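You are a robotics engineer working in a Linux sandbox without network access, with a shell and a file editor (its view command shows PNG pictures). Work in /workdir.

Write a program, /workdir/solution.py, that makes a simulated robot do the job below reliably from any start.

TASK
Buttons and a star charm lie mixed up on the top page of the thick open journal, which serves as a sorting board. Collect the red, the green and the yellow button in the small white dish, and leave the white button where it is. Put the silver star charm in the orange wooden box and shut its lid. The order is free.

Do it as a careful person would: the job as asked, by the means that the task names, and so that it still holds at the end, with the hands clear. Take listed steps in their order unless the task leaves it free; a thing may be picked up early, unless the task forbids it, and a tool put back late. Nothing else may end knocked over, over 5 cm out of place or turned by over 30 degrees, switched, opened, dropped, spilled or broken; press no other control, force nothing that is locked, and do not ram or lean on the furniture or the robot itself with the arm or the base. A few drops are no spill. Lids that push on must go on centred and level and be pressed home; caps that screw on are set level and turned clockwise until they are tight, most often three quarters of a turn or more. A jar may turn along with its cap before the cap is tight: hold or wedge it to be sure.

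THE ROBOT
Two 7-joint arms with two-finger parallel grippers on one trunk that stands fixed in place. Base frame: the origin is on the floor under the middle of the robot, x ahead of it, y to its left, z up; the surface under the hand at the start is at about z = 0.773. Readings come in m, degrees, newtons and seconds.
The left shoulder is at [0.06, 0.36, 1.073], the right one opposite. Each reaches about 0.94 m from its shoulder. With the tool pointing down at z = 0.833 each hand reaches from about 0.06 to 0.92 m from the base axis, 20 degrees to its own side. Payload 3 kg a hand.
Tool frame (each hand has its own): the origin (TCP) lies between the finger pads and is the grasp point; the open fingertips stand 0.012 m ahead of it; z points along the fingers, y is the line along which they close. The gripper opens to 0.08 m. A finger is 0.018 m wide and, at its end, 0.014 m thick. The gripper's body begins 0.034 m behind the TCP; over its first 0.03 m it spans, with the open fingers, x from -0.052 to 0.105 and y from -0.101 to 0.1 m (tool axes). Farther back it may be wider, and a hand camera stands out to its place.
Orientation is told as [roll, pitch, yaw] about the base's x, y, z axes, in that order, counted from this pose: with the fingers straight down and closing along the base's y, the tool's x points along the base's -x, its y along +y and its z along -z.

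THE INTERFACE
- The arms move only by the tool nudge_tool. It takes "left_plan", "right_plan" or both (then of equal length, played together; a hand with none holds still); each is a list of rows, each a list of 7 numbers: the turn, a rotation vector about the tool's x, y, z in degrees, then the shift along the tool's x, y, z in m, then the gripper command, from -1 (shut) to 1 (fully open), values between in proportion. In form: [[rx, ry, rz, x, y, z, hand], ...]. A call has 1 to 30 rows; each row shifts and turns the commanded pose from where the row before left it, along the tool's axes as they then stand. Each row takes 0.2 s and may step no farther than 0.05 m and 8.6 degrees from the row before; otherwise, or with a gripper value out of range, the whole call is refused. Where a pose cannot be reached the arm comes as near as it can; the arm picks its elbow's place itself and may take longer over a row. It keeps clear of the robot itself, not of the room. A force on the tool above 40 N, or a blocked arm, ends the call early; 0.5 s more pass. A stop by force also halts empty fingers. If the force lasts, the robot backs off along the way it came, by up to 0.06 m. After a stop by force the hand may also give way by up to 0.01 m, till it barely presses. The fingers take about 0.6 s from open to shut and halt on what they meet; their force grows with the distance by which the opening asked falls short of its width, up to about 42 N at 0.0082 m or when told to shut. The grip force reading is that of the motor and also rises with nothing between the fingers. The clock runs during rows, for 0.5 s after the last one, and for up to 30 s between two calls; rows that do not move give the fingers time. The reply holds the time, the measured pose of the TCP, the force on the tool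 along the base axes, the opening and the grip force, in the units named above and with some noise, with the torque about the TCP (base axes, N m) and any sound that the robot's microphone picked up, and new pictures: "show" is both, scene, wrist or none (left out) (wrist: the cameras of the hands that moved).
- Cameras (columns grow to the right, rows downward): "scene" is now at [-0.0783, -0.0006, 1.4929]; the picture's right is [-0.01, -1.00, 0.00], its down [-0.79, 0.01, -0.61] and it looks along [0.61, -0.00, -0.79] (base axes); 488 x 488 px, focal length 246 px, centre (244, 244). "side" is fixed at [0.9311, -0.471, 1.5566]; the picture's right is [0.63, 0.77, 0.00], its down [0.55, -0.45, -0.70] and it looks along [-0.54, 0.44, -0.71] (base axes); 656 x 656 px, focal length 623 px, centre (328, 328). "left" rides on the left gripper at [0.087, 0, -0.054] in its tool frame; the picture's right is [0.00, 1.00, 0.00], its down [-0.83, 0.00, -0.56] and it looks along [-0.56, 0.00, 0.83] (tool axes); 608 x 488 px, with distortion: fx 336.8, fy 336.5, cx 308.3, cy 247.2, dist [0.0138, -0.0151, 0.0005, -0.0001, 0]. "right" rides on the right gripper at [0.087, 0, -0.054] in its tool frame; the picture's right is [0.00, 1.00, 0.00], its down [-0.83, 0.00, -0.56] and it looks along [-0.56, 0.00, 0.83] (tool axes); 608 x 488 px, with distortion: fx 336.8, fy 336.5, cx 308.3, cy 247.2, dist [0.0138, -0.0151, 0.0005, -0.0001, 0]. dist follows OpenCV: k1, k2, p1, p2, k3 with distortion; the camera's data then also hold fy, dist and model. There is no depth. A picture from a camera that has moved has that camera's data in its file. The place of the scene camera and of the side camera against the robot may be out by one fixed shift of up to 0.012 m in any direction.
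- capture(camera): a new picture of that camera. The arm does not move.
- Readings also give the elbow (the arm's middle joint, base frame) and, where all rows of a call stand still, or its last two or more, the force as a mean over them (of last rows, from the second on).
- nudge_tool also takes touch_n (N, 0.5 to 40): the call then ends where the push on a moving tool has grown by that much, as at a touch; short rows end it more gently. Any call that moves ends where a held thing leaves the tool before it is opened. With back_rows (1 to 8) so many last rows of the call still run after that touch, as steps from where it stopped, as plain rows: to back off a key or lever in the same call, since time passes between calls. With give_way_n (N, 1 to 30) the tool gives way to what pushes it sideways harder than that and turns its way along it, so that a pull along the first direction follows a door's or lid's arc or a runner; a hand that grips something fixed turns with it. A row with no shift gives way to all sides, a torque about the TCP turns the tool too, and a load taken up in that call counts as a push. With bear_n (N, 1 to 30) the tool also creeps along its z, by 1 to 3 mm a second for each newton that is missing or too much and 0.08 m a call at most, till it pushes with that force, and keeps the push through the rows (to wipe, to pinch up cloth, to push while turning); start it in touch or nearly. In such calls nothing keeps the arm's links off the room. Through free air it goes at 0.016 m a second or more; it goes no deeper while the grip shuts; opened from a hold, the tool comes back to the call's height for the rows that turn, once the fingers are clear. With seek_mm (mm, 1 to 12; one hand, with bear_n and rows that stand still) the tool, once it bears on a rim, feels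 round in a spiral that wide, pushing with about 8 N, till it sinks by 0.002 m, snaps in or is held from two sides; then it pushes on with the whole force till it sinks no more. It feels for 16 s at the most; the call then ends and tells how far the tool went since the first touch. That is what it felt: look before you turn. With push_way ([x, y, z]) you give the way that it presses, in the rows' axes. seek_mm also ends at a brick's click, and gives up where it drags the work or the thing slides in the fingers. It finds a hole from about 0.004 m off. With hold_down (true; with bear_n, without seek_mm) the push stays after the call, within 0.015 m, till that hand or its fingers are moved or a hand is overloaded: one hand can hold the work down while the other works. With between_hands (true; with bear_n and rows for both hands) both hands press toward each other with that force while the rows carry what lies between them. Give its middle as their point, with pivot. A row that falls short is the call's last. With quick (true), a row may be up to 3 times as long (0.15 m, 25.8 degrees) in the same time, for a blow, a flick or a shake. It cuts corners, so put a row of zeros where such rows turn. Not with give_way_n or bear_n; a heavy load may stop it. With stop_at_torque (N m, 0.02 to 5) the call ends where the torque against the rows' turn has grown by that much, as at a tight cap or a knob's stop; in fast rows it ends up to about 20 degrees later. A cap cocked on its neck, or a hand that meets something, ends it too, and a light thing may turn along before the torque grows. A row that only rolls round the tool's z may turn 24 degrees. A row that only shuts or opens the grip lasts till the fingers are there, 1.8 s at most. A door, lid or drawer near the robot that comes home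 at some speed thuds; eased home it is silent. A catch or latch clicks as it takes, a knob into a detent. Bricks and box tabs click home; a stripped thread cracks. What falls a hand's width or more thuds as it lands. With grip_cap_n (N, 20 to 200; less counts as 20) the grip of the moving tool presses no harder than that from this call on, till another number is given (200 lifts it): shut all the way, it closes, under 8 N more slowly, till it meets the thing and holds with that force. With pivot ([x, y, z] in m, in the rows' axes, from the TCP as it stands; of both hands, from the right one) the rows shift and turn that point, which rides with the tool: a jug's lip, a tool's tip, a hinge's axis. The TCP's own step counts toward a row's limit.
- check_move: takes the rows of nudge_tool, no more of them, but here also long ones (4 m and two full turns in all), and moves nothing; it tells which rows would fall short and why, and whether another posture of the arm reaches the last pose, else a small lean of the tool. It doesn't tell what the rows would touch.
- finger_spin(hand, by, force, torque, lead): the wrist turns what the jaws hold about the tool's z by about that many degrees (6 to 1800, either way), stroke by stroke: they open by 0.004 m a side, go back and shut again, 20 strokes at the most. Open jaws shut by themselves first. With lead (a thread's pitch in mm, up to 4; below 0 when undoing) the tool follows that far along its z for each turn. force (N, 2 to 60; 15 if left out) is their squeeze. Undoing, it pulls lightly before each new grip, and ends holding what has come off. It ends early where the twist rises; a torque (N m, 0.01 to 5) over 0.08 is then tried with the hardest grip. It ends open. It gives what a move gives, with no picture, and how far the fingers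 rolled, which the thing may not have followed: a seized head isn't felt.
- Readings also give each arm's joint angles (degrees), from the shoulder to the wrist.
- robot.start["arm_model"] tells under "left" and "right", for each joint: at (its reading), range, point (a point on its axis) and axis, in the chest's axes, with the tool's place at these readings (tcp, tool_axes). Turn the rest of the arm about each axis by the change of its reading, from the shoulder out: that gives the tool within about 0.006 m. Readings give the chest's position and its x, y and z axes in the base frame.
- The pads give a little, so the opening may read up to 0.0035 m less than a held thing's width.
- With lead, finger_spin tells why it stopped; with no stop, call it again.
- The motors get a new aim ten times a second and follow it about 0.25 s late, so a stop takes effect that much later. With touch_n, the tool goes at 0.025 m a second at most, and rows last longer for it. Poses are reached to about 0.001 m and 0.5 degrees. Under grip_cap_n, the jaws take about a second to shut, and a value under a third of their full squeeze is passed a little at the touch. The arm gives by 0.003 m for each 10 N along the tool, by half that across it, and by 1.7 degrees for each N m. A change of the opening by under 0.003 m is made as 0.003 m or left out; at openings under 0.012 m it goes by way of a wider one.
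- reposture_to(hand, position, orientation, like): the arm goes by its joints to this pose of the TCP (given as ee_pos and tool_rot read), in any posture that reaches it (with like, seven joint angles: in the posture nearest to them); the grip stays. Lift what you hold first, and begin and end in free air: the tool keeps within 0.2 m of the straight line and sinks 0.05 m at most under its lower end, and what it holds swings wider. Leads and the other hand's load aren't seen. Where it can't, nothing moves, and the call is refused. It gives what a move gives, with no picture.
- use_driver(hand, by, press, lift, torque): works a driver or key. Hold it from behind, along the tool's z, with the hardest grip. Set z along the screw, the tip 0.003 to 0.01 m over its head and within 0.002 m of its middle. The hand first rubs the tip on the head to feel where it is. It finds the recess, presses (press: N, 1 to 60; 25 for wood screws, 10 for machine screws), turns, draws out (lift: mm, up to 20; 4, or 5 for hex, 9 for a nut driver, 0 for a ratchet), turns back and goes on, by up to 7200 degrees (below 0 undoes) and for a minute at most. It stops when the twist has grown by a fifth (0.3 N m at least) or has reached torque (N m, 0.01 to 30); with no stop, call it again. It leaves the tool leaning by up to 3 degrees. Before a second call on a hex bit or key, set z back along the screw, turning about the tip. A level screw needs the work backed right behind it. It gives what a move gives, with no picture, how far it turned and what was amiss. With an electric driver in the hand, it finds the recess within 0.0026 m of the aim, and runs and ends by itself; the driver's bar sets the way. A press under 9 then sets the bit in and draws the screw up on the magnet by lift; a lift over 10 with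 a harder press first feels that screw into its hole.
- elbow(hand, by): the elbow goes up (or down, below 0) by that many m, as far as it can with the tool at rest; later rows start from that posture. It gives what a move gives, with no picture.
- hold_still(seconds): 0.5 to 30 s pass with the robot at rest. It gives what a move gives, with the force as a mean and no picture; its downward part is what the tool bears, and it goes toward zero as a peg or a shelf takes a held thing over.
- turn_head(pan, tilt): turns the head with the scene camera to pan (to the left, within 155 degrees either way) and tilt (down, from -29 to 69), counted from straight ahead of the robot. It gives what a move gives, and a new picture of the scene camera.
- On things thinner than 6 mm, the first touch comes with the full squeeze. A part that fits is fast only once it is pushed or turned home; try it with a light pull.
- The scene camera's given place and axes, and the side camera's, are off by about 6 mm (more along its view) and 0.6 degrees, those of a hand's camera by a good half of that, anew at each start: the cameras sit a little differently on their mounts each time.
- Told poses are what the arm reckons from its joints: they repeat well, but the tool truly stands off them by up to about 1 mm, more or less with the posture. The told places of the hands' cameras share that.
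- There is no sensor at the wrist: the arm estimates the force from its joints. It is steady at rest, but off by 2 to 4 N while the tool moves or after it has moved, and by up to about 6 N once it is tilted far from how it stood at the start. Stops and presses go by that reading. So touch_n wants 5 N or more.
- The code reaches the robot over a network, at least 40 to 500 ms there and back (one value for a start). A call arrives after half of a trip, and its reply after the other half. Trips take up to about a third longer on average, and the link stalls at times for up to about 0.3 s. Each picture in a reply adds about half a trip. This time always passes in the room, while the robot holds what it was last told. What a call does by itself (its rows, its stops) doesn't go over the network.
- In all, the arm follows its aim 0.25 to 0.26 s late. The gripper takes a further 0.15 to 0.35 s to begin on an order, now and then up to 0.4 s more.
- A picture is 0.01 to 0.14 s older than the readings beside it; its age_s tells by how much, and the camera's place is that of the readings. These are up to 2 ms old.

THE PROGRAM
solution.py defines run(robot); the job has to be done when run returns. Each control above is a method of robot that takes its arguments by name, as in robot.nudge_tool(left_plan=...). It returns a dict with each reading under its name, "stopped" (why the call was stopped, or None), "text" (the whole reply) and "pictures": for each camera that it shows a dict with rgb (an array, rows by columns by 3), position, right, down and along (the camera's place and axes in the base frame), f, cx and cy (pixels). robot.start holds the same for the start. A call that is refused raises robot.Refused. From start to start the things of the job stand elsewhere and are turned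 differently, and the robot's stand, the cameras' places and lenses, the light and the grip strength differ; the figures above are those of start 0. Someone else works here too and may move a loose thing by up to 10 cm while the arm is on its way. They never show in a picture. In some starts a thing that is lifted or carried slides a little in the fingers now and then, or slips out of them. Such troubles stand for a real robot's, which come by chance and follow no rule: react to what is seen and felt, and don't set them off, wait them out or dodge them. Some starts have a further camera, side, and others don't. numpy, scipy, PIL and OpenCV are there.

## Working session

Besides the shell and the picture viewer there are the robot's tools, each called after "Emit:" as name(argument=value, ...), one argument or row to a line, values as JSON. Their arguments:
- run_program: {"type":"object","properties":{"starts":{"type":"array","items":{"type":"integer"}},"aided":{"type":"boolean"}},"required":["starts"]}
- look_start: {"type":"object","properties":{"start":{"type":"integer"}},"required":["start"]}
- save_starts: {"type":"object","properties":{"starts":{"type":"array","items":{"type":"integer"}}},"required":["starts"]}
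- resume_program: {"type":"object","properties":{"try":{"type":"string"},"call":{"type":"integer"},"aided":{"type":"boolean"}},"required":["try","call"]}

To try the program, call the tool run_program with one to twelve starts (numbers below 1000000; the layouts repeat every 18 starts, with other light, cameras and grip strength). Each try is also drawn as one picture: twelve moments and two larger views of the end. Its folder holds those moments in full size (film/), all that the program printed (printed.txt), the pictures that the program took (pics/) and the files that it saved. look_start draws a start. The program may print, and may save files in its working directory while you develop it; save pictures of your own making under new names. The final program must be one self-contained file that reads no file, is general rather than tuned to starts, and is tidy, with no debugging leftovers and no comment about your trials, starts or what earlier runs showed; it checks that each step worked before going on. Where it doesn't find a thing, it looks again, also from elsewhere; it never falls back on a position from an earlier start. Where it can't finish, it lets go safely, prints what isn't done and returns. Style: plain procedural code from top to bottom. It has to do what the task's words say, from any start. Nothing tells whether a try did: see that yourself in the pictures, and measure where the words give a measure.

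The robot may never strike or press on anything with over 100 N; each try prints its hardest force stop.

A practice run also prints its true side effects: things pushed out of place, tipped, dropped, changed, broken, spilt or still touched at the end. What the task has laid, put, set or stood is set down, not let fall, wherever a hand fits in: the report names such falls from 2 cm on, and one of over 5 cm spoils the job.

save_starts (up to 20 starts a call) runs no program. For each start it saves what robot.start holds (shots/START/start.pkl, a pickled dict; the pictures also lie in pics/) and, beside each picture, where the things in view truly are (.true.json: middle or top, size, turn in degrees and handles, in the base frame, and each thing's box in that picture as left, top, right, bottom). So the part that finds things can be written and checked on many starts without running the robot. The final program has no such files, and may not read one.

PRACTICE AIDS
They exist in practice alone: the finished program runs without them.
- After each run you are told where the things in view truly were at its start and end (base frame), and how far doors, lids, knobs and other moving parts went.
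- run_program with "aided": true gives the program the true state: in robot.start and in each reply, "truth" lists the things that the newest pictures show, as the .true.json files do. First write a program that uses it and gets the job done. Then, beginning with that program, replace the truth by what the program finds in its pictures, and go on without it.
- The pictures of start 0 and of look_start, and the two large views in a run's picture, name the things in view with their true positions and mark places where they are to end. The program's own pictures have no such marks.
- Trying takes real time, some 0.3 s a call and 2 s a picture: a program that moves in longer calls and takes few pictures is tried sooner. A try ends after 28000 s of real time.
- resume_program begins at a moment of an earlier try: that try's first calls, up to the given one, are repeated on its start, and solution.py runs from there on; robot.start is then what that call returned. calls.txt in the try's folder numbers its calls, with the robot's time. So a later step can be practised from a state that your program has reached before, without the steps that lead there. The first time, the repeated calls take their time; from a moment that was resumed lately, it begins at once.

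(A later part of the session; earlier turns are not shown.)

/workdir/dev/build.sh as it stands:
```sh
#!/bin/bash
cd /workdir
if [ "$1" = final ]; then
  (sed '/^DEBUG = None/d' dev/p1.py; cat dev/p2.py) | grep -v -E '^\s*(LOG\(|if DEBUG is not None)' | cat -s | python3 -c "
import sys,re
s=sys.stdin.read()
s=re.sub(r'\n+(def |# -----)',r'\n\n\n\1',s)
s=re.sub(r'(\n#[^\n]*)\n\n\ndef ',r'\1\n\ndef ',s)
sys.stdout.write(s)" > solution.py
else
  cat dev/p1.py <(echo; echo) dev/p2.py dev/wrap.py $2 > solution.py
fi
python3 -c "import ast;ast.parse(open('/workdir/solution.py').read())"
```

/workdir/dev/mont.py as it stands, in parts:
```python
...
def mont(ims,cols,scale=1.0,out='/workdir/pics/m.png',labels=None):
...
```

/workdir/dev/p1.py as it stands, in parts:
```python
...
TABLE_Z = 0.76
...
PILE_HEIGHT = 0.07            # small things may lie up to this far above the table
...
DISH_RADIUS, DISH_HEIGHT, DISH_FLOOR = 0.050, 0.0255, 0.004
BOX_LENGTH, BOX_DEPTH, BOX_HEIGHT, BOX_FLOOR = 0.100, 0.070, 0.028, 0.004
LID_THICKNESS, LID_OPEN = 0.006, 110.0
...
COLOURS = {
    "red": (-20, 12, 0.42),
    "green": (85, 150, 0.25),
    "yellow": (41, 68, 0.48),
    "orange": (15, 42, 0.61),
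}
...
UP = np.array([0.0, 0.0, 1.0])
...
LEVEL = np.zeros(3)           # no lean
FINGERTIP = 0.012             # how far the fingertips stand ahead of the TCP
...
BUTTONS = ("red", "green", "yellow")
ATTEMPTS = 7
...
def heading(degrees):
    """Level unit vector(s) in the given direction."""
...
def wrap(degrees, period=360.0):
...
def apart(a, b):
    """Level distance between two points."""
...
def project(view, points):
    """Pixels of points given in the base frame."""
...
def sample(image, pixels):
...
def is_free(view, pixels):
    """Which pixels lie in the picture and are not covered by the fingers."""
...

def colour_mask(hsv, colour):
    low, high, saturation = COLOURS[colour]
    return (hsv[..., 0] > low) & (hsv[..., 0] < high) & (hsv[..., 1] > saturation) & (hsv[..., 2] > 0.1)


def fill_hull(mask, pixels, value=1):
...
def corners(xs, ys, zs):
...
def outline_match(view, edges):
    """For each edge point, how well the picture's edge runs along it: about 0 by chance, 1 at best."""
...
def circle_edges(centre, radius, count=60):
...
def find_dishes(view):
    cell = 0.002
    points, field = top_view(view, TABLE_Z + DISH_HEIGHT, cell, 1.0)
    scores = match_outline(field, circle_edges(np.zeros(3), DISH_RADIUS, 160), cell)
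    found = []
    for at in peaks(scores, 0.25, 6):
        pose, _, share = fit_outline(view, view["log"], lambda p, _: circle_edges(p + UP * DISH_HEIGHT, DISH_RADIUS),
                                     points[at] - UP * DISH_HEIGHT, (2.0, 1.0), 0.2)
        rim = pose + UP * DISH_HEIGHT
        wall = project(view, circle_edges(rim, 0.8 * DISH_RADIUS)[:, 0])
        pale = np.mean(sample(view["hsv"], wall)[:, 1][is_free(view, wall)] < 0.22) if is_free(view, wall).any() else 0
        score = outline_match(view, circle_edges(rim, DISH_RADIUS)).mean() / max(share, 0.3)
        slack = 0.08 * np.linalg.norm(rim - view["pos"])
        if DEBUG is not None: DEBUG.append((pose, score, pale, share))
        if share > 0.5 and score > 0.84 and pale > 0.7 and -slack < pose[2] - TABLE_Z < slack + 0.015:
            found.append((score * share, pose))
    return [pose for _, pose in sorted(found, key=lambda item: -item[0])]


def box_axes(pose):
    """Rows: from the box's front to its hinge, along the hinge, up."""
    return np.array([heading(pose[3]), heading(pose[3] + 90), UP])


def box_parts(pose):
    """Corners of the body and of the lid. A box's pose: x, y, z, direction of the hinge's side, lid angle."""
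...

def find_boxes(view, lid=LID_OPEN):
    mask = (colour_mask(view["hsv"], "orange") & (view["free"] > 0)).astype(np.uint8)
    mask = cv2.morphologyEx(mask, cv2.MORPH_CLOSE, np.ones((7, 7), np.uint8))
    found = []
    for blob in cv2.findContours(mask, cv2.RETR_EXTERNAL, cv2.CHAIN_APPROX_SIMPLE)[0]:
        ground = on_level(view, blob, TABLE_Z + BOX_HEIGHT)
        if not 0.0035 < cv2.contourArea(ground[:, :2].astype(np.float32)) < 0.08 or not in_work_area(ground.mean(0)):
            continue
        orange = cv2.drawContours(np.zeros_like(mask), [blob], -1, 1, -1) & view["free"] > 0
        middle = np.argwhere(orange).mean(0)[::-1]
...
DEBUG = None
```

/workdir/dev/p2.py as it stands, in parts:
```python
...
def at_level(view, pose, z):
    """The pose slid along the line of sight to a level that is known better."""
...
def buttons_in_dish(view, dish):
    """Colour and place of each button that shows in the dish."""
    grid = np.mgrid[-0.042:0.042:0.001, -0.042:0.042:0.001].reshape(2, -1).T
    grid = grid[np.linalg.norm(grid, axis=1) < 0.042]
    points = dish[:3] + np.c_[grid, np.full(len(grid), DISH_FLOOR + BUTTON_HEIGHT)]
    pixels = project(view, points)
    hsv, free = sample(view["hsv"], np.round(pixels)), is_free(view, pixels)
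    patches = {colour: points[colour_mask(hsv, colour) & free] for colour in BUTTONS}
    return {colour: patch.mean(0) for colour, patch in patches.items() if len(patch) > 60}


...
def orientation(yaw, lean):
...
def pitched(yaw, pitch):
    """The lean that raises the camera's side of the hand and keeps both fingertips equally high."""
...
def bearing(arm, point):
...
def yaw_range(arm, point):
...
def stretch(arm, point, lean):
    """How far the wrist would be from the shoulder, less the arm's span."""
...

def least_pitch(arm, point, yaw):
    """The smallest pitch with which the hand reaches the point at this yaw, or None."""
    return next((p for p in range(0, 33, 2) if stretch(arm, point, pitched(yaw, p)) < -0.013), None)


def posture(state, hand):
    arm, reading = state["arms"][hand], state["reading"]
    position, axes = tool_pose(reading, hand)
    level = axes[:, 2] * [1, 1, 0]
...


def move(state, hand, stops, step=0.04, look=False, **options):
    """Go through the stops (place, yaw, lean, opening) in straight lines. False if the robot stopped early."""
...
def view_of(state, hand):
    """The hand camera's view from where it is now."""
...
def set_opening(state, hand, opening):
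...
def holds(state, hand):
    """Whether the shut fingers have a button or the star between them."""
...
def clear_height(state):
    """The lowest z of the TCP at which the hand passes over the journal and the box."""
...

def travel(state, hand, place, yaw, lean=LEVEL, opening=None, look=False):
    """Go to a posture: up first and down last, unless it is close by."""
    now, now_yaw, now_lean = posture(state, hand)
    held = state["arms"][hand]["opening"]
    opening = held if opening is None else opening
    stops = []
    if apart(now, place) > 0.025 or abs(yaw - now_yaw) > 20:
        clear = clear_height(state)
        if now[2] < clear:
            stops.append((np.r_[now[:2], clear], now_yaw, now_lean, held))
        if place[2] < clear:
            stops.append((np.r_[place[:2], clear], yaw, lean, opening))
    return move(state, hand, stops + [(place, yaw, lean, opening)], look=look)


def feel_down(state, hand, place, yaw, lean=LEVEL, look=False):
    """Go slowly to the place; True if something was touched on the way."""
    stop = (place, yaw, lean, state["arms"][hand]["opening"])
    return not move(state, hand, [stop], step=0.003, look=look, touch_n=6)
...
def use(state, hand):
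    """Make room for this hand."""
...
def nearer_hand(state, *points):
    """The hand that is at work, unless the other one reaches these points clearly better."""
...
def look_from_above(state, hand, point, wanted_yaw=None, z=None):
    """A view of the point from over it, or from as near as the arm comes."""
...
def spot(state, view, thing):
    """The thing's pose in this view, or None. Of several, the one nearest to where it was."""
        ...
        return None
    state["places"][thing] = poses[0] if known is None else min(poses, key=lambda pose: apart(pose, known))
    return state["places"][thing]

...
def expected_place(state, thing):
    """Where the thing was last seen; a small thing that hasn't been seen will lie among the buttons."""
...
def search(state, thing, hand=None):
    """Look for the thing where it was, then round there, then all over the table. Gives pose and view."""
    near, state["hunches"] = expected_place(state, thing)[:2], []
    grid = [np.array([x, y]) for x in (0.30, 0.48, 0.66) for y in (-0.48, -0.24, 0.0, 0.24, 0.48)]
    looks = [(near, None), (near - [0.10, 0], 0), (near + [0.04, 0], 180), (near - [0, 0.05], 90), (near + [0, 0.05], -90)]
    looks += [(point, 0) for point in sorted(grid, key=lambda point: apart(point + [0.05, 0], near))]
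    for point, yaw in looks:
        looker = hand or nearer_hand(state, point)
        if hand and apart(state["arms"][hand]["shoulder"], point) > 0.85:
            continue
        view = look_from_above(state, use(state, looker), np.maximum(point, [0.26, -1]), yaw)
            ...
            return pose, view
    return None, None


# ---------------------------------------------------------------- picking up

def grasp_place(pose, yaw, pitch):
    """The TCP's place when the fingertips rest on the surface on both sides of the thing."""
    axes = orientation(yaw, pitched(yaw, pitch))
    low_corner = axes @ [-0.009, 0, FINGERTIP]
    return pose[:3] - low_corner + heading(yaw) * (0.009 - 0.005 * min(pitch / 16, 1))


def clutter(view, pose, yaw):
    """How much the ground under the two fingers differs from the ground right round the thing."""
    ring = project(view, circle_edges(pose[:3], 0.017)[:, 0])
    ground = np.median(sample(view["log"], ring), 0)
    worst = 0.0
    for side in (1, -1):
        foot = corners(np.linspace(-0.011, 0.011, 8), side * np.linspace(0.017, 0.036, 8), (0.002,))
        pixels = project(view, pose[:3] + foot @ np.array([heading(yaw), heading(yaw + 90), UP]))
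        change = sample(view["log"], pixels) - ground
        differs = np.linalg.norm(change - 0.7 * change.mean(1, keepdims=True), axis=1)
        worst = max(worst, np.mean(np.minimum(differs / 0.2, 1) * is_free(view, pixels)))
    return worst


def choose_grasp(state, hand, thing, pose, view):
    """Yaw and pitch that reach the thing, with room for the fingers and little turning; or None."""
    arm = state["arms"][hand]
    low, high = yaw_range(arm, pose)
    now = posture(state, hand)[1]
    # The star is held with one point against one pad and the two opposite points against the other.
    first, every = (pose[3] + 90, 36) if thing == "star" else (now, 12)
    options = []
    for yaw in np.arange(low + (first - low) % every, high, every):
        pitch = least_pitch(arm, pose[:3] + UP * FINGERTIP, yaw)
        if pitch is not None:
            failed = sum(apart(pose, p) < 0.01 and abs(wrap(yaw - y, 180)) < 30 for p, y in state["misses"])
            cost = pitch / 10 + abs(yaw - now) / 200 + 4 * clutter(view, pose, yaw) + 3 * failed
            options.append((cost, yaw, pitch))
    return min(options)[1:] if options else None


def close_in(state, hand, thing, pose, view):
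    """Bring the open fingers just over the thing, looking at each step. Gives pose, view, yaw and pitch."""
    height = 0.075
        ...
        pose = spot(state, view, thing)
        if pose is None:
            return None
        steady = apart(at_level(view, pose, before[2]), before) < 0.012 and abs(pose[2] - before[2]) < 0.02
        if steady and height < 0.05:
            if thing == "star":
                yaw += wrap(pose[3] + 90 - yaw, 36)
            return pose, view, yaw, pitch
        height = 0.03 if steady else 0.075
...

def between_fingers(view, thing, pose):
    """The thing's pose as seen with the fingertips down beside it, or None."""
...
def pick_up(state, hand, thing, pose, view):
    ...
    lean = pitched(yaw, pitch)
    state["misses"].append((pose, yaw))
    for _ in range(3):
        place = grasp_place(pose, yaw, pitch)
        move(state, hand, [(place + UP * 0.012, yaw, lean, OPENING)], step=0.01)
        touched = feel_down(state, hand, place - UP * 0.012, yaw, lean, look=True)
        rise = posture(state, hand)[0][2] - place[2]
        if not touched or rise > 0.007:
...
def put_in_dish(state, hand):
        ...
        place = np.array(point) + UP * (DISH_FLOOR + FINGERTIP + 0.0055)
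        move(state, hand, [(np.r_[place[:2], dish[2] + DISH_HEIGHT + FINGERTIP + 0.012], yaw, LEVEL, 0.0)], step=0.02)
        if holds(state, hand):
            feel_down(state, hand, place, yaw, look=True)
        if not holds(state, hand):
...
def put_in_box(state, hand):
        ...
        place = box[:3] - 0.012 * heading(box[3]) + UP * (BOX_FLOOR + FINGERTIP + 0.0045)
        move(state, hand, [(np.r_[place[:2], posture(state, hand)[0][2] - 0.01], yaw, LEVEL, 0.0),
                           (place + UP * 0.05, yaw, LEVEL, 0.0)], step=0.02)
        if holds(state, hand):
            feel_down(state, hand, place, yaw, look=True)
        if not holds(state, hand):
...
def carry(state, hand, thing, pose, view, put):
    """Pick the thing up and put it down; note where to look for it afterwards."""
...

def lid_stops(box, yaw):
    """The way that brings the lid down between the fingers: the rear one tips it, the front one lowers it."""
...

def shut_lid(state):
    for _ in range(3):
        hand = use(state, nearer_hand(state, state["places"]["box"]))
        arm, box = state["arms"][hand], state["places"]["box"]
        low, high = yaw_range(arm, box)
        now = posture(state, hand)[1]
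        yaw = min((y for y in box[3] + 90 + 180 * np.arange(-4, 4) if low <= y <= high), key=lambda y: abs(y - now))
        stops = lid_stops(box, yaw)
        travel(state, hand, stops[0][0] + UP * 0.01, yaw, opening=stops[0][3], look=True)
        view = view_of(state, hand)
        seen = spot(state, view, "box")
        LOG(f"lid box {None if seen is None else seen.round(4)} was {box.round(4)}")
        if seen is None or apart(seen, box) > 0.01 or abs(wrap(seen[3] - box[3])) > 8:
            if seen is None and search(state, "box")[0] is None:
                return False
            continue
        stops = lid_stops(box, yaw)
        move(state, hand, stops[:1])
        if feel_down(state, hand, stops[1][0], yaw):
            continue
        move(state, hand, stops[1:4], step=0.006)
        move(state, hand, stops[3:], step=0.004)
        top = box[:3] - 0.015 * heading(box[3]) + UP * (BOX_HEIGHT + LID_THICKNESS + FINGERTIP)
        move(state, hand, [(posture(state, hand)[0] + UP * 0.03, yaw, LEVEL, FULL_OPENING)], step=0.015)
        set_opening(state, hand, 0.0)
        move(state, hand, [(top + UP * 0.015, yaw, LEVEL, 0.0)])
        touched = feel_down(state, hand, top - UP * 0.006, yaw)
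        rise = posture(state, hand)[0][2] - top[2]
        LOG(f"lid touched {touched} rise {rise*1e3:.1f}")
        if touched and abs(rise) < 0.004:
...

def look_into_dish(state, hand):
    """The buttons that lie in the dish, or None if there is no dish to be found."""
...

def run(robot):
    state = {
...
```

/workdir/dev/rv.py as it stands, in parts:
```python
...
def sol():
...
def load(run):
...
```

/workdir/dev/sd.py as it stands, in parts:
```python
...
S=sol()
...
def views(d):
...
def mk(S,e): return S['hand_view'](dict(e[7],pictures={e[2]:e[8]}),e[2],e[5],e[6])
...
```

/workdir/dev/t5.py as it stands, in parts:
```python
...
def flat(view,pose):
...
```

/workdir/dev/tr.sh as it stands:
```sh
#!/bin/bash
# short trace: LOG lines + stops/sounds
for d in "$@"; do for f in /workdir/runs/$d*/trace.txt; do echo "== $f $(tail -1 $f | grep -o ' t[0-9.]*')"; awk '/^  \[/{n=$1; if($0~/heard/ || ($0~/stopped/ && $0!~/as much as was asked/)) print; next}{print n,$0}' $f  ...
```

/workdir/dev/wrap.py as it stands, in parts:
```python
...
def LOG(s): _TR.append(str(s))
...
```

View /workdir/pics/m.png

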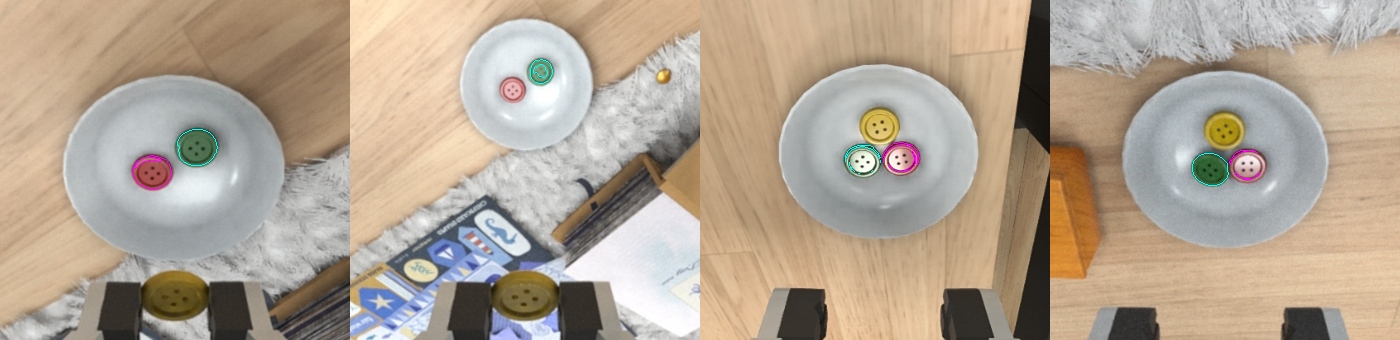

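```bash
cd /workdir && sed -n '/put star/,/lid touched/p' runs/008_start16/trace.txt | cut -c1-140; ls runs/008_start16 runs/008_start16/film; cd dev; cat > t8.py <<'EOF'
from rv import *
R=load('008_start16')
for i in range(17,33):
    r=R[i]; print(i,r['t'],r['left_wrist_force'],r['left_gripper_force'],r['left_gripper_width'])
EOF
python3 t8.py
```

```text
put star True at [0.4316 0.3423 0.8121]
  [16] nudge left n6 t43.7 [0.3909, 0.3487, 0.8898] [0.3, 0.0, 171.4] w0.0363 PIC  
spot box [array([  0.4206,   0.3439,   0.7613, 171.4648, 110.    ])] []
  [17] nudge left n16 t49.9 [0.3637, 0.3642, 0.8968] [0.2, -0.1, -98.7] w0.0465 PIC  
spot box [array([  0.4216,   0.3425,   0.7592, 170.7812, 110.    ])] []
lid box [  0.4216   0.3425   0.7592 170.7812 110.    ] was [  0.4206   0.3439   0.7613 171.4648 110.    ]
  [18] nudge left n1 t51.1 [0.3642, 0.3651, 0.8868] [-0.4, 0.2, -98.7] w0.0465   
  [19] nudge left n12 t54.1 [0.3643, 0.364, 0.8505] [0.0, 0.0, -98.4] w0.0465   
  [20] nudge left n10 t56.7 [0.4128, 0.3566, 0.8472] [-0.1, 0.0, -98.3] w0.0265   
  [21] nudge left n17 t60.8 [0.4209, 0.3564, 0.8055] [0.2, -0.2, -98.6] w0.0799  ['heard: thud'] 
  [22] nudge left n3 t62.0 [0.4212, 0.3567, 0.8353] [0.1, 0.1, -98.5] w0.0799   
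  [23] nudge left n1 t63.6 [0.4212, 0.3563, 0.8354] [0.1, 0.2, -98.6] w0.0   
  [24] nudge left n1 t64.5 [0.4349, 0.3419, 0.8225] [0.0, 0.1, -98.6] w0.0   
  [25] nudge left n8 t66.8 [0.4357, 0.3413, 0.8056] [0.1, -0.1, -98.5] w0.0   stopped in row 8 (left hand): the force on the tool changed by
lid touched True rise -1.7
runs/008_start16:
calls.pkl
calls.txt
film
film.png
pics
printed.txt
solution.py
trace.txt

runs/008_start16/film:
00_0s.png
01_17s.png
02_33s.png
03_50s.png
04_62s.png
05_78s.png
06_97s.png
07_110s.png
08_125s.png
09_143s.png
10_163s.png
11_172s.png
17 49.9 [1.3, 1.2, 0.2] 0.0 0.0465
18 51.1 [0.8, 1.6, 0.3] 0.1 0.0465
19 54.1 [0.3, 0.2, 0.3] 0.0 0.0465
20 56.7 [-0.6, 0.4, -1.3] 0.1 0.0265
21 60.8 [-0.8, 1.3, 0.5] 0.0 0.0799
22 62.0 [1.1, 0.9, -1.7] 0.0 0.0799
23 63.6 [0.5, 0.3, -1.6] 28.2 0.0
24 64.5 [-0.7, 0.6, -1.2] 28.3 0.0
25 66.8 [-0.8, -0.2, 0.7] 27.5 0.0
26 71.1 [0.8, 2.1, -1.9] 0.1 0.036
27 75.0 [-0.7, 1.0, 0.4] 0.0 0.036
28 77.9 [-0.8, -1.0, -1.1] 0.1 0.036
29 79.5 [-0.2, -0.1, 0.1] 0.0 0.036
30 80.7 [0.2, -1.3, 0.1] 0.0 0.036
31 82.6 [0.1, -0.1, -0.1] 0.2 0.036
32 83.6 [0.5, -0.6, -2.5] 0.0 0.036
```

```bash
cd /workdir/dev && cat > t9.py <<'EOF'
from sd import *
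def true_of(n,name):
    for f in glob.glob(f'/workdir/shots/{n%18}/pics/*.true.json'):
        for t in json.load(open(f))['things']:
            if t['name']==name: return np.array(t['centre'])
def job(d):
    out=[]; n=int(d.split('start')[-1]); T=true_of(n,'trinket dish')
    for e in views(d)[:60]:
        v=mk(S,e); S['DEBUG']=[]; S['find_dishes'](v)
        for p,s,pale,share in S['DEBUG']:
            if share<.5 or s<.4 or abs(p[2]-.765)>.05: continue
            rim=p+S['UP']*.0255; prof=[]
            px=S['project'](v,S['circle_edges'](rim-S['UP']*.003,.044,90)[:,0]); f=S['is_free'](v,px)
            val=S['sample'](v['log'].mean(2),px); dv=np.abs(val-np.roll(val,1))[f&np.roll(f,1)]
            out.append((n,e[1],S['apart'](p,T),s,pale,share,dv.mean() if len(dv) else 1,np.linalg.norm(p-v['pos']),*p))
    return out
if __name__=='__main__':
    ds=[d for p in ('006','007','008') for d in sorted(glob.glob(f'/workdir/runs/{p}*'))]
    with Pool(2) as P: A=np.array(sum(P.map(job,ds,1),[]))
    np.save('dish.npy',A)
EOF
time OMP_NUM_THREADS=1 python3 t9.py; python3 - <<'EOF'
import numpy as np
np.set_printoptions(precision=3,suppress=True,linewidth=200)
A=np.load('/workdir/dev/dish.npy'); P=A[A[:,2]<.012]; N=A[(A[:,2]>.012)&(A[:,4]>.7)]
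print(len(P),len(N)); print(np.percentile(P[:,3],[0,1,5,10,50]),np.percentile(P[:,6],[50,90,95,99,100]),np.percentile(P[:,4],[0,1,5]))
print(P[np.argsort(P[:,3])][:8]); print(N[np.argsort(-N[:,3])][:10]); M=N[N[:,6]<.02]; print(M[np.argsort(-M[:,3])][:8])
EOF
```

```text
308 298
[0.507 0.633 0.816 0.897 0.963] [0.012 0.034 0.041 0.054 0.061] [0.    0.432 0.85 ]
[[   1.      44.       0.008    0.507    0.528    0.583    0.041    0.464    0.35    -0.017    0.74 ]
 [  15.      27.       0.011    0.522    0.517    1.       0.035    0.44     0.391   -0.205    0.736]
 [  15.       5.       0.011    0.627    0.433    0.8      0.029    0.427    0.39    -0.198    0.741]
 [   8.      52.       0.01     0.633    0.383    1.       0.055    0.522    0.376   -0.139    0.737]
 [   5.      40.       0.007    0.637    0.45     0.883    0.043    0.532    0.406   -0.159    0.736]
 [3020.       5.       0.011    0.674    0.447    0.6      0.044    0.43     0.481   -0.262    0.741]
 [   2.       6.       0.008    0.679    0.432    0.583    0.041    0.429    0.44    -0.217    0.74 ]
 [  11.      61.       0.001    0.741    1.       1.       0.01     0.177    0.449   -0.042    0.759]]
[[   8.      53.       0.018    1.016    0.788    0.517    0.023    0.461    0.385   -0.14     0.767]
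 [2019.       6.       0.015    0.956    1.       0.5      0.023    0.486    0.461   -0.336    0.763]
 [2019.       2.       0.306    0.816    1.       0.5      0.044    0.453    0.225   -0.145    0.77 ]
 [   4.       2.       0.25     0.808    1.       0.517    0.033    0.439    0.233   -0.146    0.78 ]
 [   7.       2.       0.171    0.788    1.       0.517    0.046    0.447    0.231   -0.145    0.769]
 [   5.      18.       0.497    0.734    1.       0.567    0.038    0.427    0.221    0.304    0.78 ]
 [   7.      48.       0.255    0.704    0.829    0.567    0.093    0.349    0.603   -0.186    0.754]
 [  12.      42.       0.298    0.689    0.977    0.683    0.117    0.407    0.602   -0.091    0.763]
 [   9.      56.       0.172    0.684    0.875    0.5      0.115    0.396    0.647   -0.183    0.738]
 [2019.      68.       0.281    0.656    1.       0.6      0.03     0.415    0.173   -0.361    0.758]]
[[   6.      43.       0.354    0.558    0.976    0.5      0.017    0.233    0.743   -0.007    0.772]
 [   4.      27.       0.316    0.476    1.       0.7      0.012    0.458    0.782   -0.079    0.764]
 [  11.      72.       0.489    0.473    1.       1.       0.02     0.639    0.833   -0.345    0.762]
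 [3020.      40.       0.653    0.421    0.8      1.       0.018    0.593    0.694    0.347    0.773]
 [   3.       5.       0.493    0.421    1.       0.8      0.01     0.293    0.806   -0.003    0.756]
 [   6.      56.       0.217    0.415    1.       0.583    0.009    0.299    0.597   -0.105    0.757]]
real	1m38.625s
user	2m56.159s
sys	0m8.439s
```

```bash
cd /workdir && cp dev/p2.py dev/p2_v1.py && cp dev/p1.py dev/p1_v1.py && python3 - <<'EOF'
p=open('dev/p1.py').read()
a=p.index('        rim = pose + UP * DISH_HEIGHT\n'); b=p.index('def box_axes')
p=p[:a]+'''        rim = pose + UP * DISH_HEIGHT
        wall = project(view, circle_edges(rim - UP * 0.003, 0.88 * DISH_RADIUS, 90)[:, 0])
        wall = wall[is_free(view, wall)]
        slack = 0.08 * np.linalg.norm(rim - view["pos"])
        if share < 0.5 or len(wall) < 30 or not -slack < pose[2] - TABLE_Z < slack + 0.015:
            continue
        pale = np.mean(sample(view["hsv"][..., 1], wall) < 0.22)
        rough = np.abs(np.diff(sample(view["log"], wall).mean(1))).mean()
        score = (outline_match(view, circle_edges(rim, DISH_RADIUS)).mean() / share - 6 * rough) * math.sqrt(share)
        if DEBUG is not None: DEBUG.append((pose, score, pale, share))
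        if score > 0.55 and pale > 0.7:
            found.append((score, pose))
    return [pose for _, pose in sorted(found, key=lambda item: -item[0])]


'''+p[b:]
p=p.replace('''def colour_mask(hsv, colour):
    low, high, saturation = COLOURS[colour]
    return (hsv[..., 0] > low) & (hsv[..., 0] < high) & (hsv[..., 1] > saturation) & (hsv[..., 2] > 0.1)
''','''def colour_mask(hsv, colour, strictness=1.0):
    low, high, saturation = COLOURS[colour]
    hue = hsv[..., 0]
    return (hue > low) & (hue < high) & (hsv[..., 1] > saturation * strictness) & (hsv[..., 2] > 0.1)
''')
p=p.replace('def find_boxes(view, lid=LID_OPEN):\n','def find_boxes(view):\n    """Boxes with their lids open."""\n    lid = LID_OPEN\n')
open('dev/p1.py','w').write(p)

p=open('dev/p2.py').read()
def sub(a,b,new):
    global p
    i=p.index(a); j=p.index(b,i); p=p[:i]+new+p[j:]
def rep(a,b):
    global p
    assert a in p,a
    p=p.replace(a,b)
rep('''points[colour_mask(hsv, colour) & free] for colour in BUTTONS}
    return {colour: patch.mean(0) for colour, patch in patches.items() if len(patch) > 60}
''','''points[colour_mask(hsv, colour, 0.6) & free] for colour in BUTTONS}
    return {colour: patch.mean(0) for colour, patch in patches.items() if len(patch) > 50}


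def is_low_ground(views, points):
    """For a level grid, where views from three places show the same pattern at about its level or lower."""
    def local(image):
        return cv2.GaussianBlur(image, (0, 0), 2.5)

    grey = [cv2.GaussianBlur(view["log"].mean(2), (0, 0), 1.0) for view in views]
    best = np.zeros(points.shape[:2])
    for z in np.arange(TABLE_Z - 0.006, points[..., 2].max() + 0.02, 0.003):
        level = points * [1, 1, 0] + UP * z
        seen = [cv2.remap(image, project(view, level).astype(np.float32), None, cv2.INTER_LINEAR)
                for view, image in zip(views, grey)]
        first, *others = [image - local(image) for image in seen]
        alike = [2 * local(first * other) / (local(first * first + other * other) + 0.004 ** 2) for other in others]
        best = np.maximum(best, np.min(alike, 0))
    if DEBUG is not None: DEBUG.append((best, seen[0]))
    return best > 0.5
''')
sub('def least_pitch','def posture','')
sub('def travel','def feel_down','''def travel(state, hand, place, yaw, lean=LEVEL, opening=None, look=False):
    """Go to a posture: up first and down last, unless it is close by. False if something was in the way."""
    now, now_yaw, now_lean = posture(state, hand)
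    clear, held = clear_height(state), state["arms"][hand]["opening"]
    goal = (place, yaw, lean, held if opening is None else opening)
    stops = []
    if apart(now, place) > 0.025 or abs(yaw - now_yaw) + np.linalg.norm(lean - now_lean) > 12:
        if now[2] < clear:
            stops.append((np.r_[now[:2], clear], now_yaw, now_lean, held))
        stops.append((np.r_[place[:2], max(place[2], clear)], *goal[1:]))
    if place[2] >= clear:
        return move(state, hand, stops or [goal], look=look)
    if stops and not move(state, hand, stops):
        return False
    return move(state, hand, [goal], step=0.005, look=look, touch_n=10)


''')
rep('''    state["places"][thing] = poses[0] if known is None else min(poses, key=lambda pose: apart(pose, known))
''','''    pose = poses[0] if known is None else min(poses, key=lambda pose: apart(pose, known))
    state["places"][thing] = at_level(view, pose, max(pose[2], TABLE_Z))
''')
rep('''    """Look for the thing where it was, then round there, then all over the table. Gives pose and view."""
''','''    """Look for the thing where it was, then round there, then all over the table. Gives pose and view.

    A hand that carries something does the looking itself.
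    """
''')
rep('''        if hand and apart(state["arms"][hand]["shoulder"], point) > 0.85:
''','''        if hand and (apart(state["arms"][hand]["shoulder"], point) > 0.85 or not holds(state, hand)):
''')
sub('def grasp_place','def clutter','''def grasp_place(pose, yaw, pitch):
    """The TCP's place when the fingertips rest on the surface on both sides of the thing."""
    axes, side = orientation(yaw, pitched(yaw, pitch)), math.copysign(1, pitch)
    low_corner = axes @ [-0.009 * side, 0, FINGERTIP]
    return pose[:3] - low_corner + side * heading(yaw) * (0.009 - 0.005 * min(abs(pitch) / 16, 1))


def ground_round(state, hand, pose):
    """A function that tells how far the ground may rise above a thing's level at points near it."""
    cell, half = 0.002, 80
    grid = np.mgrid[-half:half + 1, -half:half + 1] * cell
    points = pose[:3] + np.stack([grid[0], grid[1], 0 * grid[0]], -1)
    heights = np.zeros(points.shape[:2])
    if pose[2] < TABLE_Z + 0.04:
        yaw = posture(state, hand)[1]
        first = look_from_above(state, hand, pose[:3] - 0.04 * heading(yaw), yaw)
        place, yaw, _ = posture(state, hand)
        inward = bearing(state["arms"][hand], place) + 180
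        views = [first] + [look_from_above(state, hand, place + 0.04 * heading(inward + turn), yaw) for turn in (45, -45)]
        heights[~is_low_ground(views, points)] = TABLE_Z + PILE_HEIGHT - pose[2]
    solids = list(box_parts(state["places"]["box"])) if "box" in state["places"] else []
    if "dish" in state["places"]:
        solids.append(circle_edges(state["places"]["dish"] + UP * DISH_HEIGHT, DISH_RADIUS)[:, 0])
    for solid in sorted(solids, key=lambda solid: solid[:, 2].max()):
        fill_hull(heights, (solid - pose[:3])[:, 1::-1] / cell + half, max(solid[:, 2].max() + 0.004 - pose[2], 0))
    if DEBUG is not None: DEBUG.append((heights,))
    return lambda at: sample(heights, np.round((at - pose[:3])[:, 1::-1] / cell + half))


def obstruction(ground, pose, yaw, pitch):
    """The shares of the fingers, of the hand's body and of the camera's line of sight that the ground is in the way of."""
    place, axes = grasp_place(pose, yaw, pitch), orientation(yaw, pitched(yaw, pitch))
    fingers = np.r_[corners((-0.009, 0, 0.009), (-0.032, -0.025, -0.018, 0.018, 0.025, 0.032), (FINGERTIP,)),
                    corners((-0.012, 0.012), (-0.04, -0.025, 0.025, 0.04), (-0.012,))]
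    body = corners(np.linspace(-0.052, 0.105, 9), np.linspace(-0.1, 0.1, 11), (-0.034,))
    sight = np.linspace(pose[:3], place + UP * 0.03 + axes @ [0.087, 0, -0.054], 20)[3:]
    return sum(np.clip((ground(points) + pose[2] - points[:, 2] - 0.001) / 0.004, 0, 1).mean()
               for points in (place + fingers @ axes.T, place + body @ axes.T, sight))


''')
sub('def choose_grasp','def between_fingers','''def choose_grasp(state, hand, thing, pose, view, ground):
    """Yaw and pitch that reach the thing, with room for the hand and little turning; or None."""
    arm = state["arms"][hand]
    low, high = yaw_range(arm, pose)
    now = posture(state, hand)[1]
    # The star is held with one point against one pad and the two opposite points against the other.
    first, every = (pose[3] + 90, 36) if thing == "star" else (now, 9)
    misses = [(y, p) for place, y, p in state["misses"] if apart(pose, place) < 0.015]
    options = []
    for yaw in np.arange(low + (first - low) % every, high, every):
        turning = abs(yaw - now) / 200 + 4 * clutter(view, pose, yaw)
        for pitch in range(-15, 31, 3):
            if stretch(arm, pose[:3] + UP * FINGERTIP, pitched(yaw, pitch)) < -0.013:
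                failed = sum((abs(wrap(yaw - y, 180)) < 25) + 1.0 * (abs(wrap(yaw - y)) < 25 and abs(pitch - p) < 9)
                             for y, p in misses)
                cost = turning + abs(pitch) / 10 + 12 * obstruction(ground, pose, yaw, pitch) + 1.5 * failed
                options.append((cost, yaw, pitch))
    LOG(f"grasp {np.array(min(options, default=0))}")
    return min(options)[1:] if options else None


def close_in(state, hand, thing, pose, view):
    """Bring the open fingers just over the thing, looking at each step. Gives pose, view, yaw and pitch."""
    ground, first, height = ground_round(state, hand, pose), pose, 0.075
    for _ in range(6):
        grasp = choose_grasp(state, hand, thing, pose, view, ground)
        if grasp is None:
            return None
        yaw, pitch = grasp
        arrived = travel(state, hand, grasp_place(pose, yaw, pitch) + UP * height, yaw, pitched(yaw, pitch),
                         OPENING, look=True)
        view, before = view_of(state, hand), pose
        pose = spot(state, view, thing)
        if pose is None or not arrived:
            state["misses"].append((before, yaw, pitch))
            return None
        if np.linalg.norm(pose[:3] - first[:3]) > 0.04:
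            return None
        steady = apart(at_level(view, pose, before[2]), before) < 0.012 and abs(pose[2] - before[2]) < 0.02
        if steady and height < 0.05:
            if thing == "star":
                yaw += wrap(pose[3] + 90 - yaw, 36)
            return pose, view, yaw, pitch
        height = 0.03 if steady else 0.075
    return None


''')
rep('''    state["misses"].append((pose, yaw))
''','''    state["misses"].append((pose, yaw, pitch))
''')
rep('''        move(state, hand, [(place + UP * 0.012, yaw, lean, OPENING)], step=0.01)
        touched = feel_down(state, hand, place - UP * 0.012, yaw, lean, look=True)
''','''        if not travel(state, hand, place + UP * 0.01, yaw, lean):
            return False
        touched = feel_down(state, hand, place - UP * 0.012, yaw, lean, look=True)
''')
sub('''        if pose is None:
            if search(state, thing, hand)[0] is None:''','    return None, None\n\n\ndef put_in_dish','''        if pose is None:
            pose, view = search(state, thing, hand)
        if pose is None:
            break
        if apart(pose, before) < 0.025 and abs(yaw_for(pose) - yaw) < 15:
            return pose, view
''')
rep('''        move(state, hand, [(np.r_[place[:2], dish[2] + DISH_HEIGHT + FINGERTIP + 0.012], yaw, LEVEL, 0.0)], step=0.02)
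        if holds(state, hand):
            feel_down''','''        if travel(state, hand, place + UP * DISH_HEIGHT, yaw) and holds(state, hand):
            feel_down''')
rep('''        move(state, hand, [(np.r_[place[:2], posture(state, hand)[0][2] - 0.01], yaw, LEVEL, 0.0),
                           (place + UP * 0.05, yaw, LEVEL, 0.0)], step=0.02)
        if holds(state, hand):
            feel_down''','''        if travel(state, hand, np.r_[place[:2], clear_height(state)], yaw) and holds(state, hand):
            feel_down''')
sub('def lid_stops','def look_into_dish','''def shut_lid(state):
    """Tip the lid over from behind with the shut fingers, then feel that it lies flat."""
    for _ in range(4):
        box = state["places"]["box"]
        hand = use(state, nearer_hand(state, box))
        yaw = np.clip(posture(state, hand)[1], *yaw_range(state["arms"][hand], box))
        top = box[:3] + UP * (BOX_HEIGHT + LID_THICKNESS + FINGERTIP)
        behind, over = (top + heading(box[3]) * back + UP * 0.045 for back in (BOX_DEPTH / 2 + 0.06, 0.005))
        travel(state, hand, np.r_[behind[:2], clear_height(state)], yaw, opening=0.0, look=True)
        seen = spot(state, view_of(state, hand), "box")
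        if seen is None:
            seen = search(state, "box")[0]
        LOG(f"lid box {seen} was {box}")
        if seen is None:
            return False
        if apart(seen, box) > 0.01 or abs(wrap(seen[3] - box[3])) > 8 or not travel(state, hand, behind, yaw, opening=0.0):
            continue
        top -= 0.012 * heading(box[3])
        move(state, hand, [(over, yaw, LEVEL, 0.0), (top + UP * 0.015, yaw, LEVEL, 0.0)], step=0.005)
        touched = feel_down(state, hand, top - UP * 0.006, yaw)
        LOG(f"lid touched {touched} rise {(posture(state, hand)[0][2] - top[2])*1e3:.1f}")
        if touched and abs(posture(state, hand)[0][2] - top[2]) < 0.005:
            state["places"]["box"] = np.r_[box[:4], 0.0]
            state["lid_shut"] = True
            return True
    return False


''')
sub('def look_into_dish','def run(robot)','''def look_into_dish(state, hand, expected):
    """The colours that lie in the dish. Glare can hide a colour, so look from other sides for expected ones."""
    inside = set()
    for turn in (0, 90, 90):
        before, yaw = state["places"]["dish"], posture(state, hand)[1] + turn
        view = look_from_above(state, use(state, hand), before, yaw, clear_height(state) + 0.02)
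        dish = spot(state, view, "dish")
        if dish is None:
            dish, view = search(state, "dish")
        if dish is None:
            break
        for colour, place in buttons_in_dish(view, dish).items():
            state["places"][colour] = place
            inside.add(colour)
        if inside >= expected:
            break
    return inside


def collect_buttons(state):
    """Gives the colours that are not in the dish at the end."""
    if "dish" not in state["places"] and search(state, "dish")[0] is None:
        return list(BUTTONS)
    tries, inside = dict.fromkeys(BUTTONS, 0), set()
    while True:
        wanted = [colour for colour in BUTTONS if colour not in inside and tries[colour] < ATTEMPTS]
        if not wanted:
            return [colour for colour in BUTTONS if colour not in inside]
        colour, dish = wanted[0], state["places"]["dish"]
        tries[colour] += 1
        use(state, nearer_hand(state, dish, expected_place(state, colour)))
        pose, view = search(state, colour)
        if pose is None:
            tries[colour] = ATTEMPTS
            continue
        hand = nearer_hand(state, pose, dish)
        if apart(pose, dish) < DISH_RADIUS - 0.008 or carry(state, hand, colour, pose, view, put_in_dish):
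            inside = look_into_dish(state, hand, inside | {colour})
            LOG(f"inside {inside}")


''')
open('dev/p2.py','w').write(p)
EOF
cat > dev/drop.py <<'EOF'


# ---- dev: drop each thing once, at a chosen place relative to where it was picked up
def _dropper(put):
    def f(state, hand):
        arm=state['arms'][hand]; at=arm['picked'][0]
        n=state.setdefault('_n',0); state['_n']+=1
        if 'org' not in state: state['org']=at.copy()
        if at[2]<.83 or state.get('_last') is not None and state['_last']==put.__name__+str(state.get('_k',0)): 
            state['_k']=state.get('_k',0)+1; state['_last']=None
            return put(state,hand)
        k=state.get('_k',0); state['_last']=put.__name__+str(k)
        spot_=DROPS[k%len(DROPS)]
        if spot_ is None:
            state['_k']=k+1; state['_last']=None; return put(state,hand)
        p=np.r_[state['org'][:2]+spot_,clear_height(state)]
        pos,yaw,lean=posture(state,hand)
        travel(state,hand,p,np.clip(yaw,*yaw_range(arm,p)))
        set_opening(state,hand,0.03); set_opening(state,hand,0.0)
        LOG(f'DROPPED at {p}')
        return False
    f.__name__=put.__name__
    return f
put_in_box=_dropper(put_in_box); put_in_dish=_dropper(put_in_dish)
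EOF
echo "DROPS=[(-0.075,-0.02),(-0.065,-0.075),(0.03,-0.125),(0.09,-0.11)]" > dev/dl.py; dev/build.sh dev "dev/drop.py dev/dl.py"
```

```text
(no output)
```

Emit:
run_program(
  starts=[0],
  aided=true,
)

```text
start 0: the program ran to its end; ended at 329 s after 160 calls; force stops 0; side effects: none; picture: runs/009_start0/film.png
truly, at the start (base frame, m): star charm middle [0.67, 0.038, 0.824], turned -90.0 degrees; wooden trinket box middle [0.483, 0.262, 0.774], turned -169.0 degrees; trinket box lid middle [0.492, 0.213, 0.821], turned to 110.0 degrees (shut 0.0, open 110.0); button middle [0.667, -0.024, 0.824], turned -90.0 degrees; trinket dish middle [0.473, -0.308, 0.773], turned 82.0 degrees; button middle [0.724, -0.008, 0.824], turned -90.0 degrees; button middle [0.782, 0.008, 0.824], turned -90.0 degrees; star charm middle [0.509, 0.275, 0.765], turned -160.0 degrees; star charm middle [0.452, 0.263, 0.765], turned -120.0 degrees; eraser middle [0.57, 0.4, 0.766], turned -70.0 degrees; journal cover middle [0.686, 0.14, 0.81], turned to 190.0 degrees (shut 0.0, open 190.0); sailing boat chipboard shape middle [0.598, -0.167, 0.775], turned -90.0 degrees; kelp chipboard shape middle [0.6, -0.21, 0.775], turned -90.0 degrees; lighthouse chipboard shape middle [0.612, -0.13, 0.775], turned -90.0 degrees; glue cap middle [0.712, -0.41, 0.935], turned 162.0 degrees; seahorse chipboard shape middle [0.61, -0.101, 0.775], turned -90.0 degrees
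truly, at the end (base frame, m): star charm middle [0.48, 0.276, 0.765], turned -169.0 degrees; wooden trinket box middle [0.483, 0.262, 0.774], turned -169.0 degrees; trinket box lid middle [0.483, 0.262, 0.791], turned to -0.0 degrees (shut 0.0, open 110.0); button middle [0.462, -0.317, 0.766], turned -88.0 degrees; trinket dish middle [0.473, -0.308, 0.773], turned 83.0 degrees; button middle [0.471, -0.297, 0.766], turned -68.0 degrees; button middle [0.486, -0.315, 0.766], turned 1.0 degrees; eraser middle [0.57, 0.4, 0.766], turned -70.0 degrees; glue cap middle [0.712, -0.41, 0.935], turned 162.0 degrees; star charm middle [0.452, 0.263, 0.765], turned -120.0 degrees; blank hang tag middle [0.585, 0.53, 0.761], turned -88.0 degrees; bone folder middle [0.6, -0.57, 0.776], turned -78.0 degrees; star charm middle [0.509, 0.275, 0.765], turned -160.0 degrees; kelp sticker middle [0.593, -0.354, 0.774], its own corners [[0.579, -0.325, 0.774], [0.579, -0.382, 0.774], [0.607, -0.382, 0.774], [0.607, -0.325, 0.774]], 100% lying open; fair winds sticker middle [0.626, -0.354, 0.774], its own corners [[0.614, -0.325, 0.774], [0.614, -0.382, 0.774], [0.638, -0.382, 0.774], [0.638, -0.325, 0.774]], 100% lying open; glue bottle middle [0.712, -0.41, 0.858], turned 162.0 degrees
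truly, parts that move: trinket box lid turns from 0 (shut) to 110 (open) degrees: 110 at the start, -0 to 110 on the way, -0 at the end; journal cover turns from 0 (shut) to 190 (open) degrees: 190 at the start, 190 to 190 on the way, 190 at the end; first journal insert turns from 0 (shut) to 180 (open) degrees: -0 at the start, -0 to -0 on the way, 0 at the end; second journal insert turns from 0 (shut) to 175 (open) degrees: -0 at the start, -0 to -0 on the way, -0 at the end; third journal insert turns from 0 (shut) to 160 (open) degrees: -0 at the start, -0 to -0 on the way, -0 at the end
Done.
```

```bash
cd /workdir
W=120 dev/tr.sh 009 | grep -v -E 'spot (dish|box|red|green|yellow) \[\(|inside|put .* True|\] dish' | sed -n 2,70p
```

```text
[4] spot star [] [0.3, 0.22, 0.18]
[5] spot star [] [0.29, 0.02, 0.0]
[6] spot star [([ 0.6638, 0.0416, 0.8125, 53.9356])] [0.64, 0.0, 0.0]
[6] search star [ 0.6638 0.0416 0.8125 53.9356]
[6] grasp [ 0.5855 -216.0644 0. ]
[7] spot star [([ 0.6707, 0.038 , 0.8254, 53.9465])] [0.5, 0.0, 0.0]
[7] grasp [ 0.7522 -216.0535 0. ]
[8] spot star [([ 0.6707, 0.0377, 0.825 , 53.823 ])] [0.51, 0.0, -0.04]
[10] touch star rise -1.9 seen True off 1.6 0.7 yaw -216 pitch 0 pose [ 0.6688 0.0389 0.8231 53.8581]
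[12] grip 0.0204
 [14] nudge left n1 t42.9 [0.5949, 0.0186, 0.8897] [0.0, 0.2, 143.9] w0.0303 ['heard: thud'] 
[15] DROPPED at [0.5953 0.0182 0.89 ]
[15] put star False at [0.5949 0.0186 0.8896]
[16] spot star [([ 0.5898, 0.0227, 0.7568, 54.2576])] [0.69, 0.04, 0.03]
[16] search star [ 0.5907 0.022 0.76 54.2576]
[19] grasp [ 6.746 36.2576 0. ]
[22] spot star [([ 0.5923, 0.0177, 0.7767, 54.1288])] [0.31, 0.19, 0.0]
[22] grasp [ 6.1507 36.1288 0. ]
[23] spot star [([ 0.5946, 0.0197, 0.7725, 54.586 ])] [0.45, 0.16, 0.08]
[25] touch star rise 3.6 seen True off -4.2 0.6 yaw 37 pitch 0 pose [ 0.5916 0.0178 0.7761 53.569 ]
[28] touch star rise 0.1 seen True off -1.0 0.0 yaw 37 pitch 0 pose [ 0.5915 0.0176 0.7762 53.7796]
[29] grip 0.0
[29] pick star failed
[32] spot star [([ 0.5993, 0.02 , 0.7575, 58.038 ])] [0.19, 0.0, 0.0]
[32] search star [ 0.5986 0.0195 0.76 58.038 ]
[35] grasp [3.9201 4.038 0. ]
[37] spot star [([ 0.5961, 0.0176, 0.772 , 53.1463])] [0.44, 0.15, 0.0]
[37] grasp [ 4.29 -0.8537 0. ]
[38] spot star [([ 0.5943, 0.0174, 0.7748, 54.1455])] [0.47, 0.26, 0.02]
[40] touch star rise 2.4 seen False off -1.9 -0.4 yaw 0 pitch 0 pose [ 0.592 0.0175 0.7772 54.1455]
[41] grip 0.0
[41] pick star failed
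[44] spot star [([ 0.601 , 0.0167, 0.7545, 54.3981])] [0.74, 0.08, 0.0]
[44] search star [ 0.5991 0.0168 0.76 54.3981]
[47] grasp [ 4.6551 0.3981 -9. ]
[49] spot star [([ 0.5927, 0.0176, 0.7768, 53.6016])] [0.33, 0.32, 0.03]
[49] grasp [ 5.8012 -0.3984 -9. ]
[50] spot star [([ 0.5939, 0.0175, 0.7749, 53.7218])] [0.52, 0.41, 0.14]
[52] touch star rise -1.3 seen True off 2.5 0.0 yaw -0 pitch -9 pose [ 0.5959 0.0173 0.7735 53.6448]
[55] touch star rise 0.2 seen True off -0.3 -0.0 yaw -0 pitch -9 pose [ 0.596 0.0174 0.7737 53.7213]
[57] grip 0.0197
[61] box [ 0.4829 0.2607 0.76 280.5162 110. ] yaw -79 rise -0.8 orange 0.93
[65] lid box [ 0.4831 0.2614 0.76 280.614 110. ] was [ 0.4828 0.2617 0.76 280.7132 110. ]
 [67] nudge left n25 t158.0 [0.4803, 0.273, 0.822] [0.4, 0.1, -79.4] w0.0 ['heard: thud'] 
[68] lid touched True rise 0.0
[70] search red [ 0.6657 -0.0241 0.8213]
[70] grasp [ 0.941 63.1998 0. ]
[71] grasp [ 0.6328 63.3001 0. ]
[74] touch red rise 1.8 seen True off -2.0 -0.1 yaw 63 pitch 0 pose [ 0.667 -0.0246 0.8222]
[77] touch red rise -0.1 seen True off -0.0 -0.5 yaw 63 pitch 0 pose [ 0.6672 -0.0245 0.8221]
[79] grip 0.0201
[82] DROPPED at [ 0.6053 -0.0368 0.857 ]
[82] put red False at [ 0.6054 -0.0373 0.8567]
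[83] search red [ 0.605 -0.04 0.7765]
[86] grasp [ 1.3413 45.3 0. ]
[87] grasp [ 1.4112 36.2998 3. ]
[91] touch red rise 1.7 seen True off -2.0 -0.7 yaw 36 pitch 3 pose [ 0.6053 -0.0383 0.7729]
[94] touch red rise -0.1 seen True off 0.3 -0.2 yaw 36 pitch 3 pose [ 0.6055 -0.0377 0.7728]
[96] grip 0.0201
[103] search green [ 0.7253 -0.0085 0.8197]
[103] grasp [ 0.6108 74.1003 0. ]
[104] grasp [ 0.401 83.0999 0. ]
[107] touch green rise 2.1 seen True off -1.3 0.7 yaw 83 pitch 0 pose [ 0.7253 -0.0084 0.8219]
[109] grip 0.0197
[112] DROPPED at [ 0.7003 -0.0868 0.857 ]
[112] put green False at [ 0.6997 -0.0867 0.857 ]
[113] search green [ 0.6999 -0.0894 0.7759]
[116] grasp [ 2.7356 74.1999 3. ]
[117] grasp [ 2.6919 74.1056 3. ]
```

```bash
cd /workdir/dev && cat > gm.py <<'EOF'
from rv import *
import re
def maps(run,S):
    R=load(run); d=sorted(glob.glob(f'/workdir/runs/{run}*'))[0]; T=open(d+'/trace.txt').read().split('\n'); n=0; out=[]
    arms={h:S['describe_arm'](R[0],h) for h in ('left','right')}
    for k,l in enumerate(T):
        m=re.match(r'  \[(\d+)\]',l)
        if m: n=int(m[1])
        m=re.match(r'search (star|red|green|yellow) \[(.*)\]',l)
        if m:
            pose=np.array(m[2].split(),float)
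            if pose[2]>=.8: continue
            ids=[i for i in range(n+1,min(n+8,len(R))) if R[i].get('pictures')][:3]
            h=list(R[ids[0]]['pictures'])[0]
            views=[S['hand_view'](R[i],h,arms[h]['error'],arms[h]['gains']) for i in ids]
            grid=np.mgrid[-80:81,-80:81]*.002; pts=pose[:3]+np.stack([grid[0],grid[1],0*grid[0]],-1)
            out.append((n,views,pts,cv2.remap(np.ascontiguousarray(R[ids[0]]['pictures'][h]['rgb'][...,::-1]),S['project'](views[0],pts).astype(np.float32),None,1)))
    return R,out
if __name__=='__main__':
    S=sol(); R,M=maps(sys.argv[1],S); ims=[];L=[]
    for n,views,pts,top in M:
        S['DEBUG']=[]; low=S['is_low_ground'](views,pts); best=S['DEBUG'][0][0]
        o=top.copy(); o[~low]=o[~low]*.5+[0,0,127]; cv2.circle(o,(80,80),6,(0,255,0),1)
        ims+=[o[::-1,::-1],(np.clip(best,0,1)*255).astype(np.uint8)[::-1,::-1]]; L+=[n,'']
    for a in sys.argv[2:]:
        ims.append(cv2.resize(np.ascontiguousarray(list(R[int(a)]['pictures'].values())[0]['rgb'][88:,104:504,::-1]),(161,161),interpolation=cv2.INTER_AREA)); L.append(a)
    mont(ims,4,2,labels=L)
EOF
python3 gm.py 009 23 28 40 55
```

```text
(no output)
```

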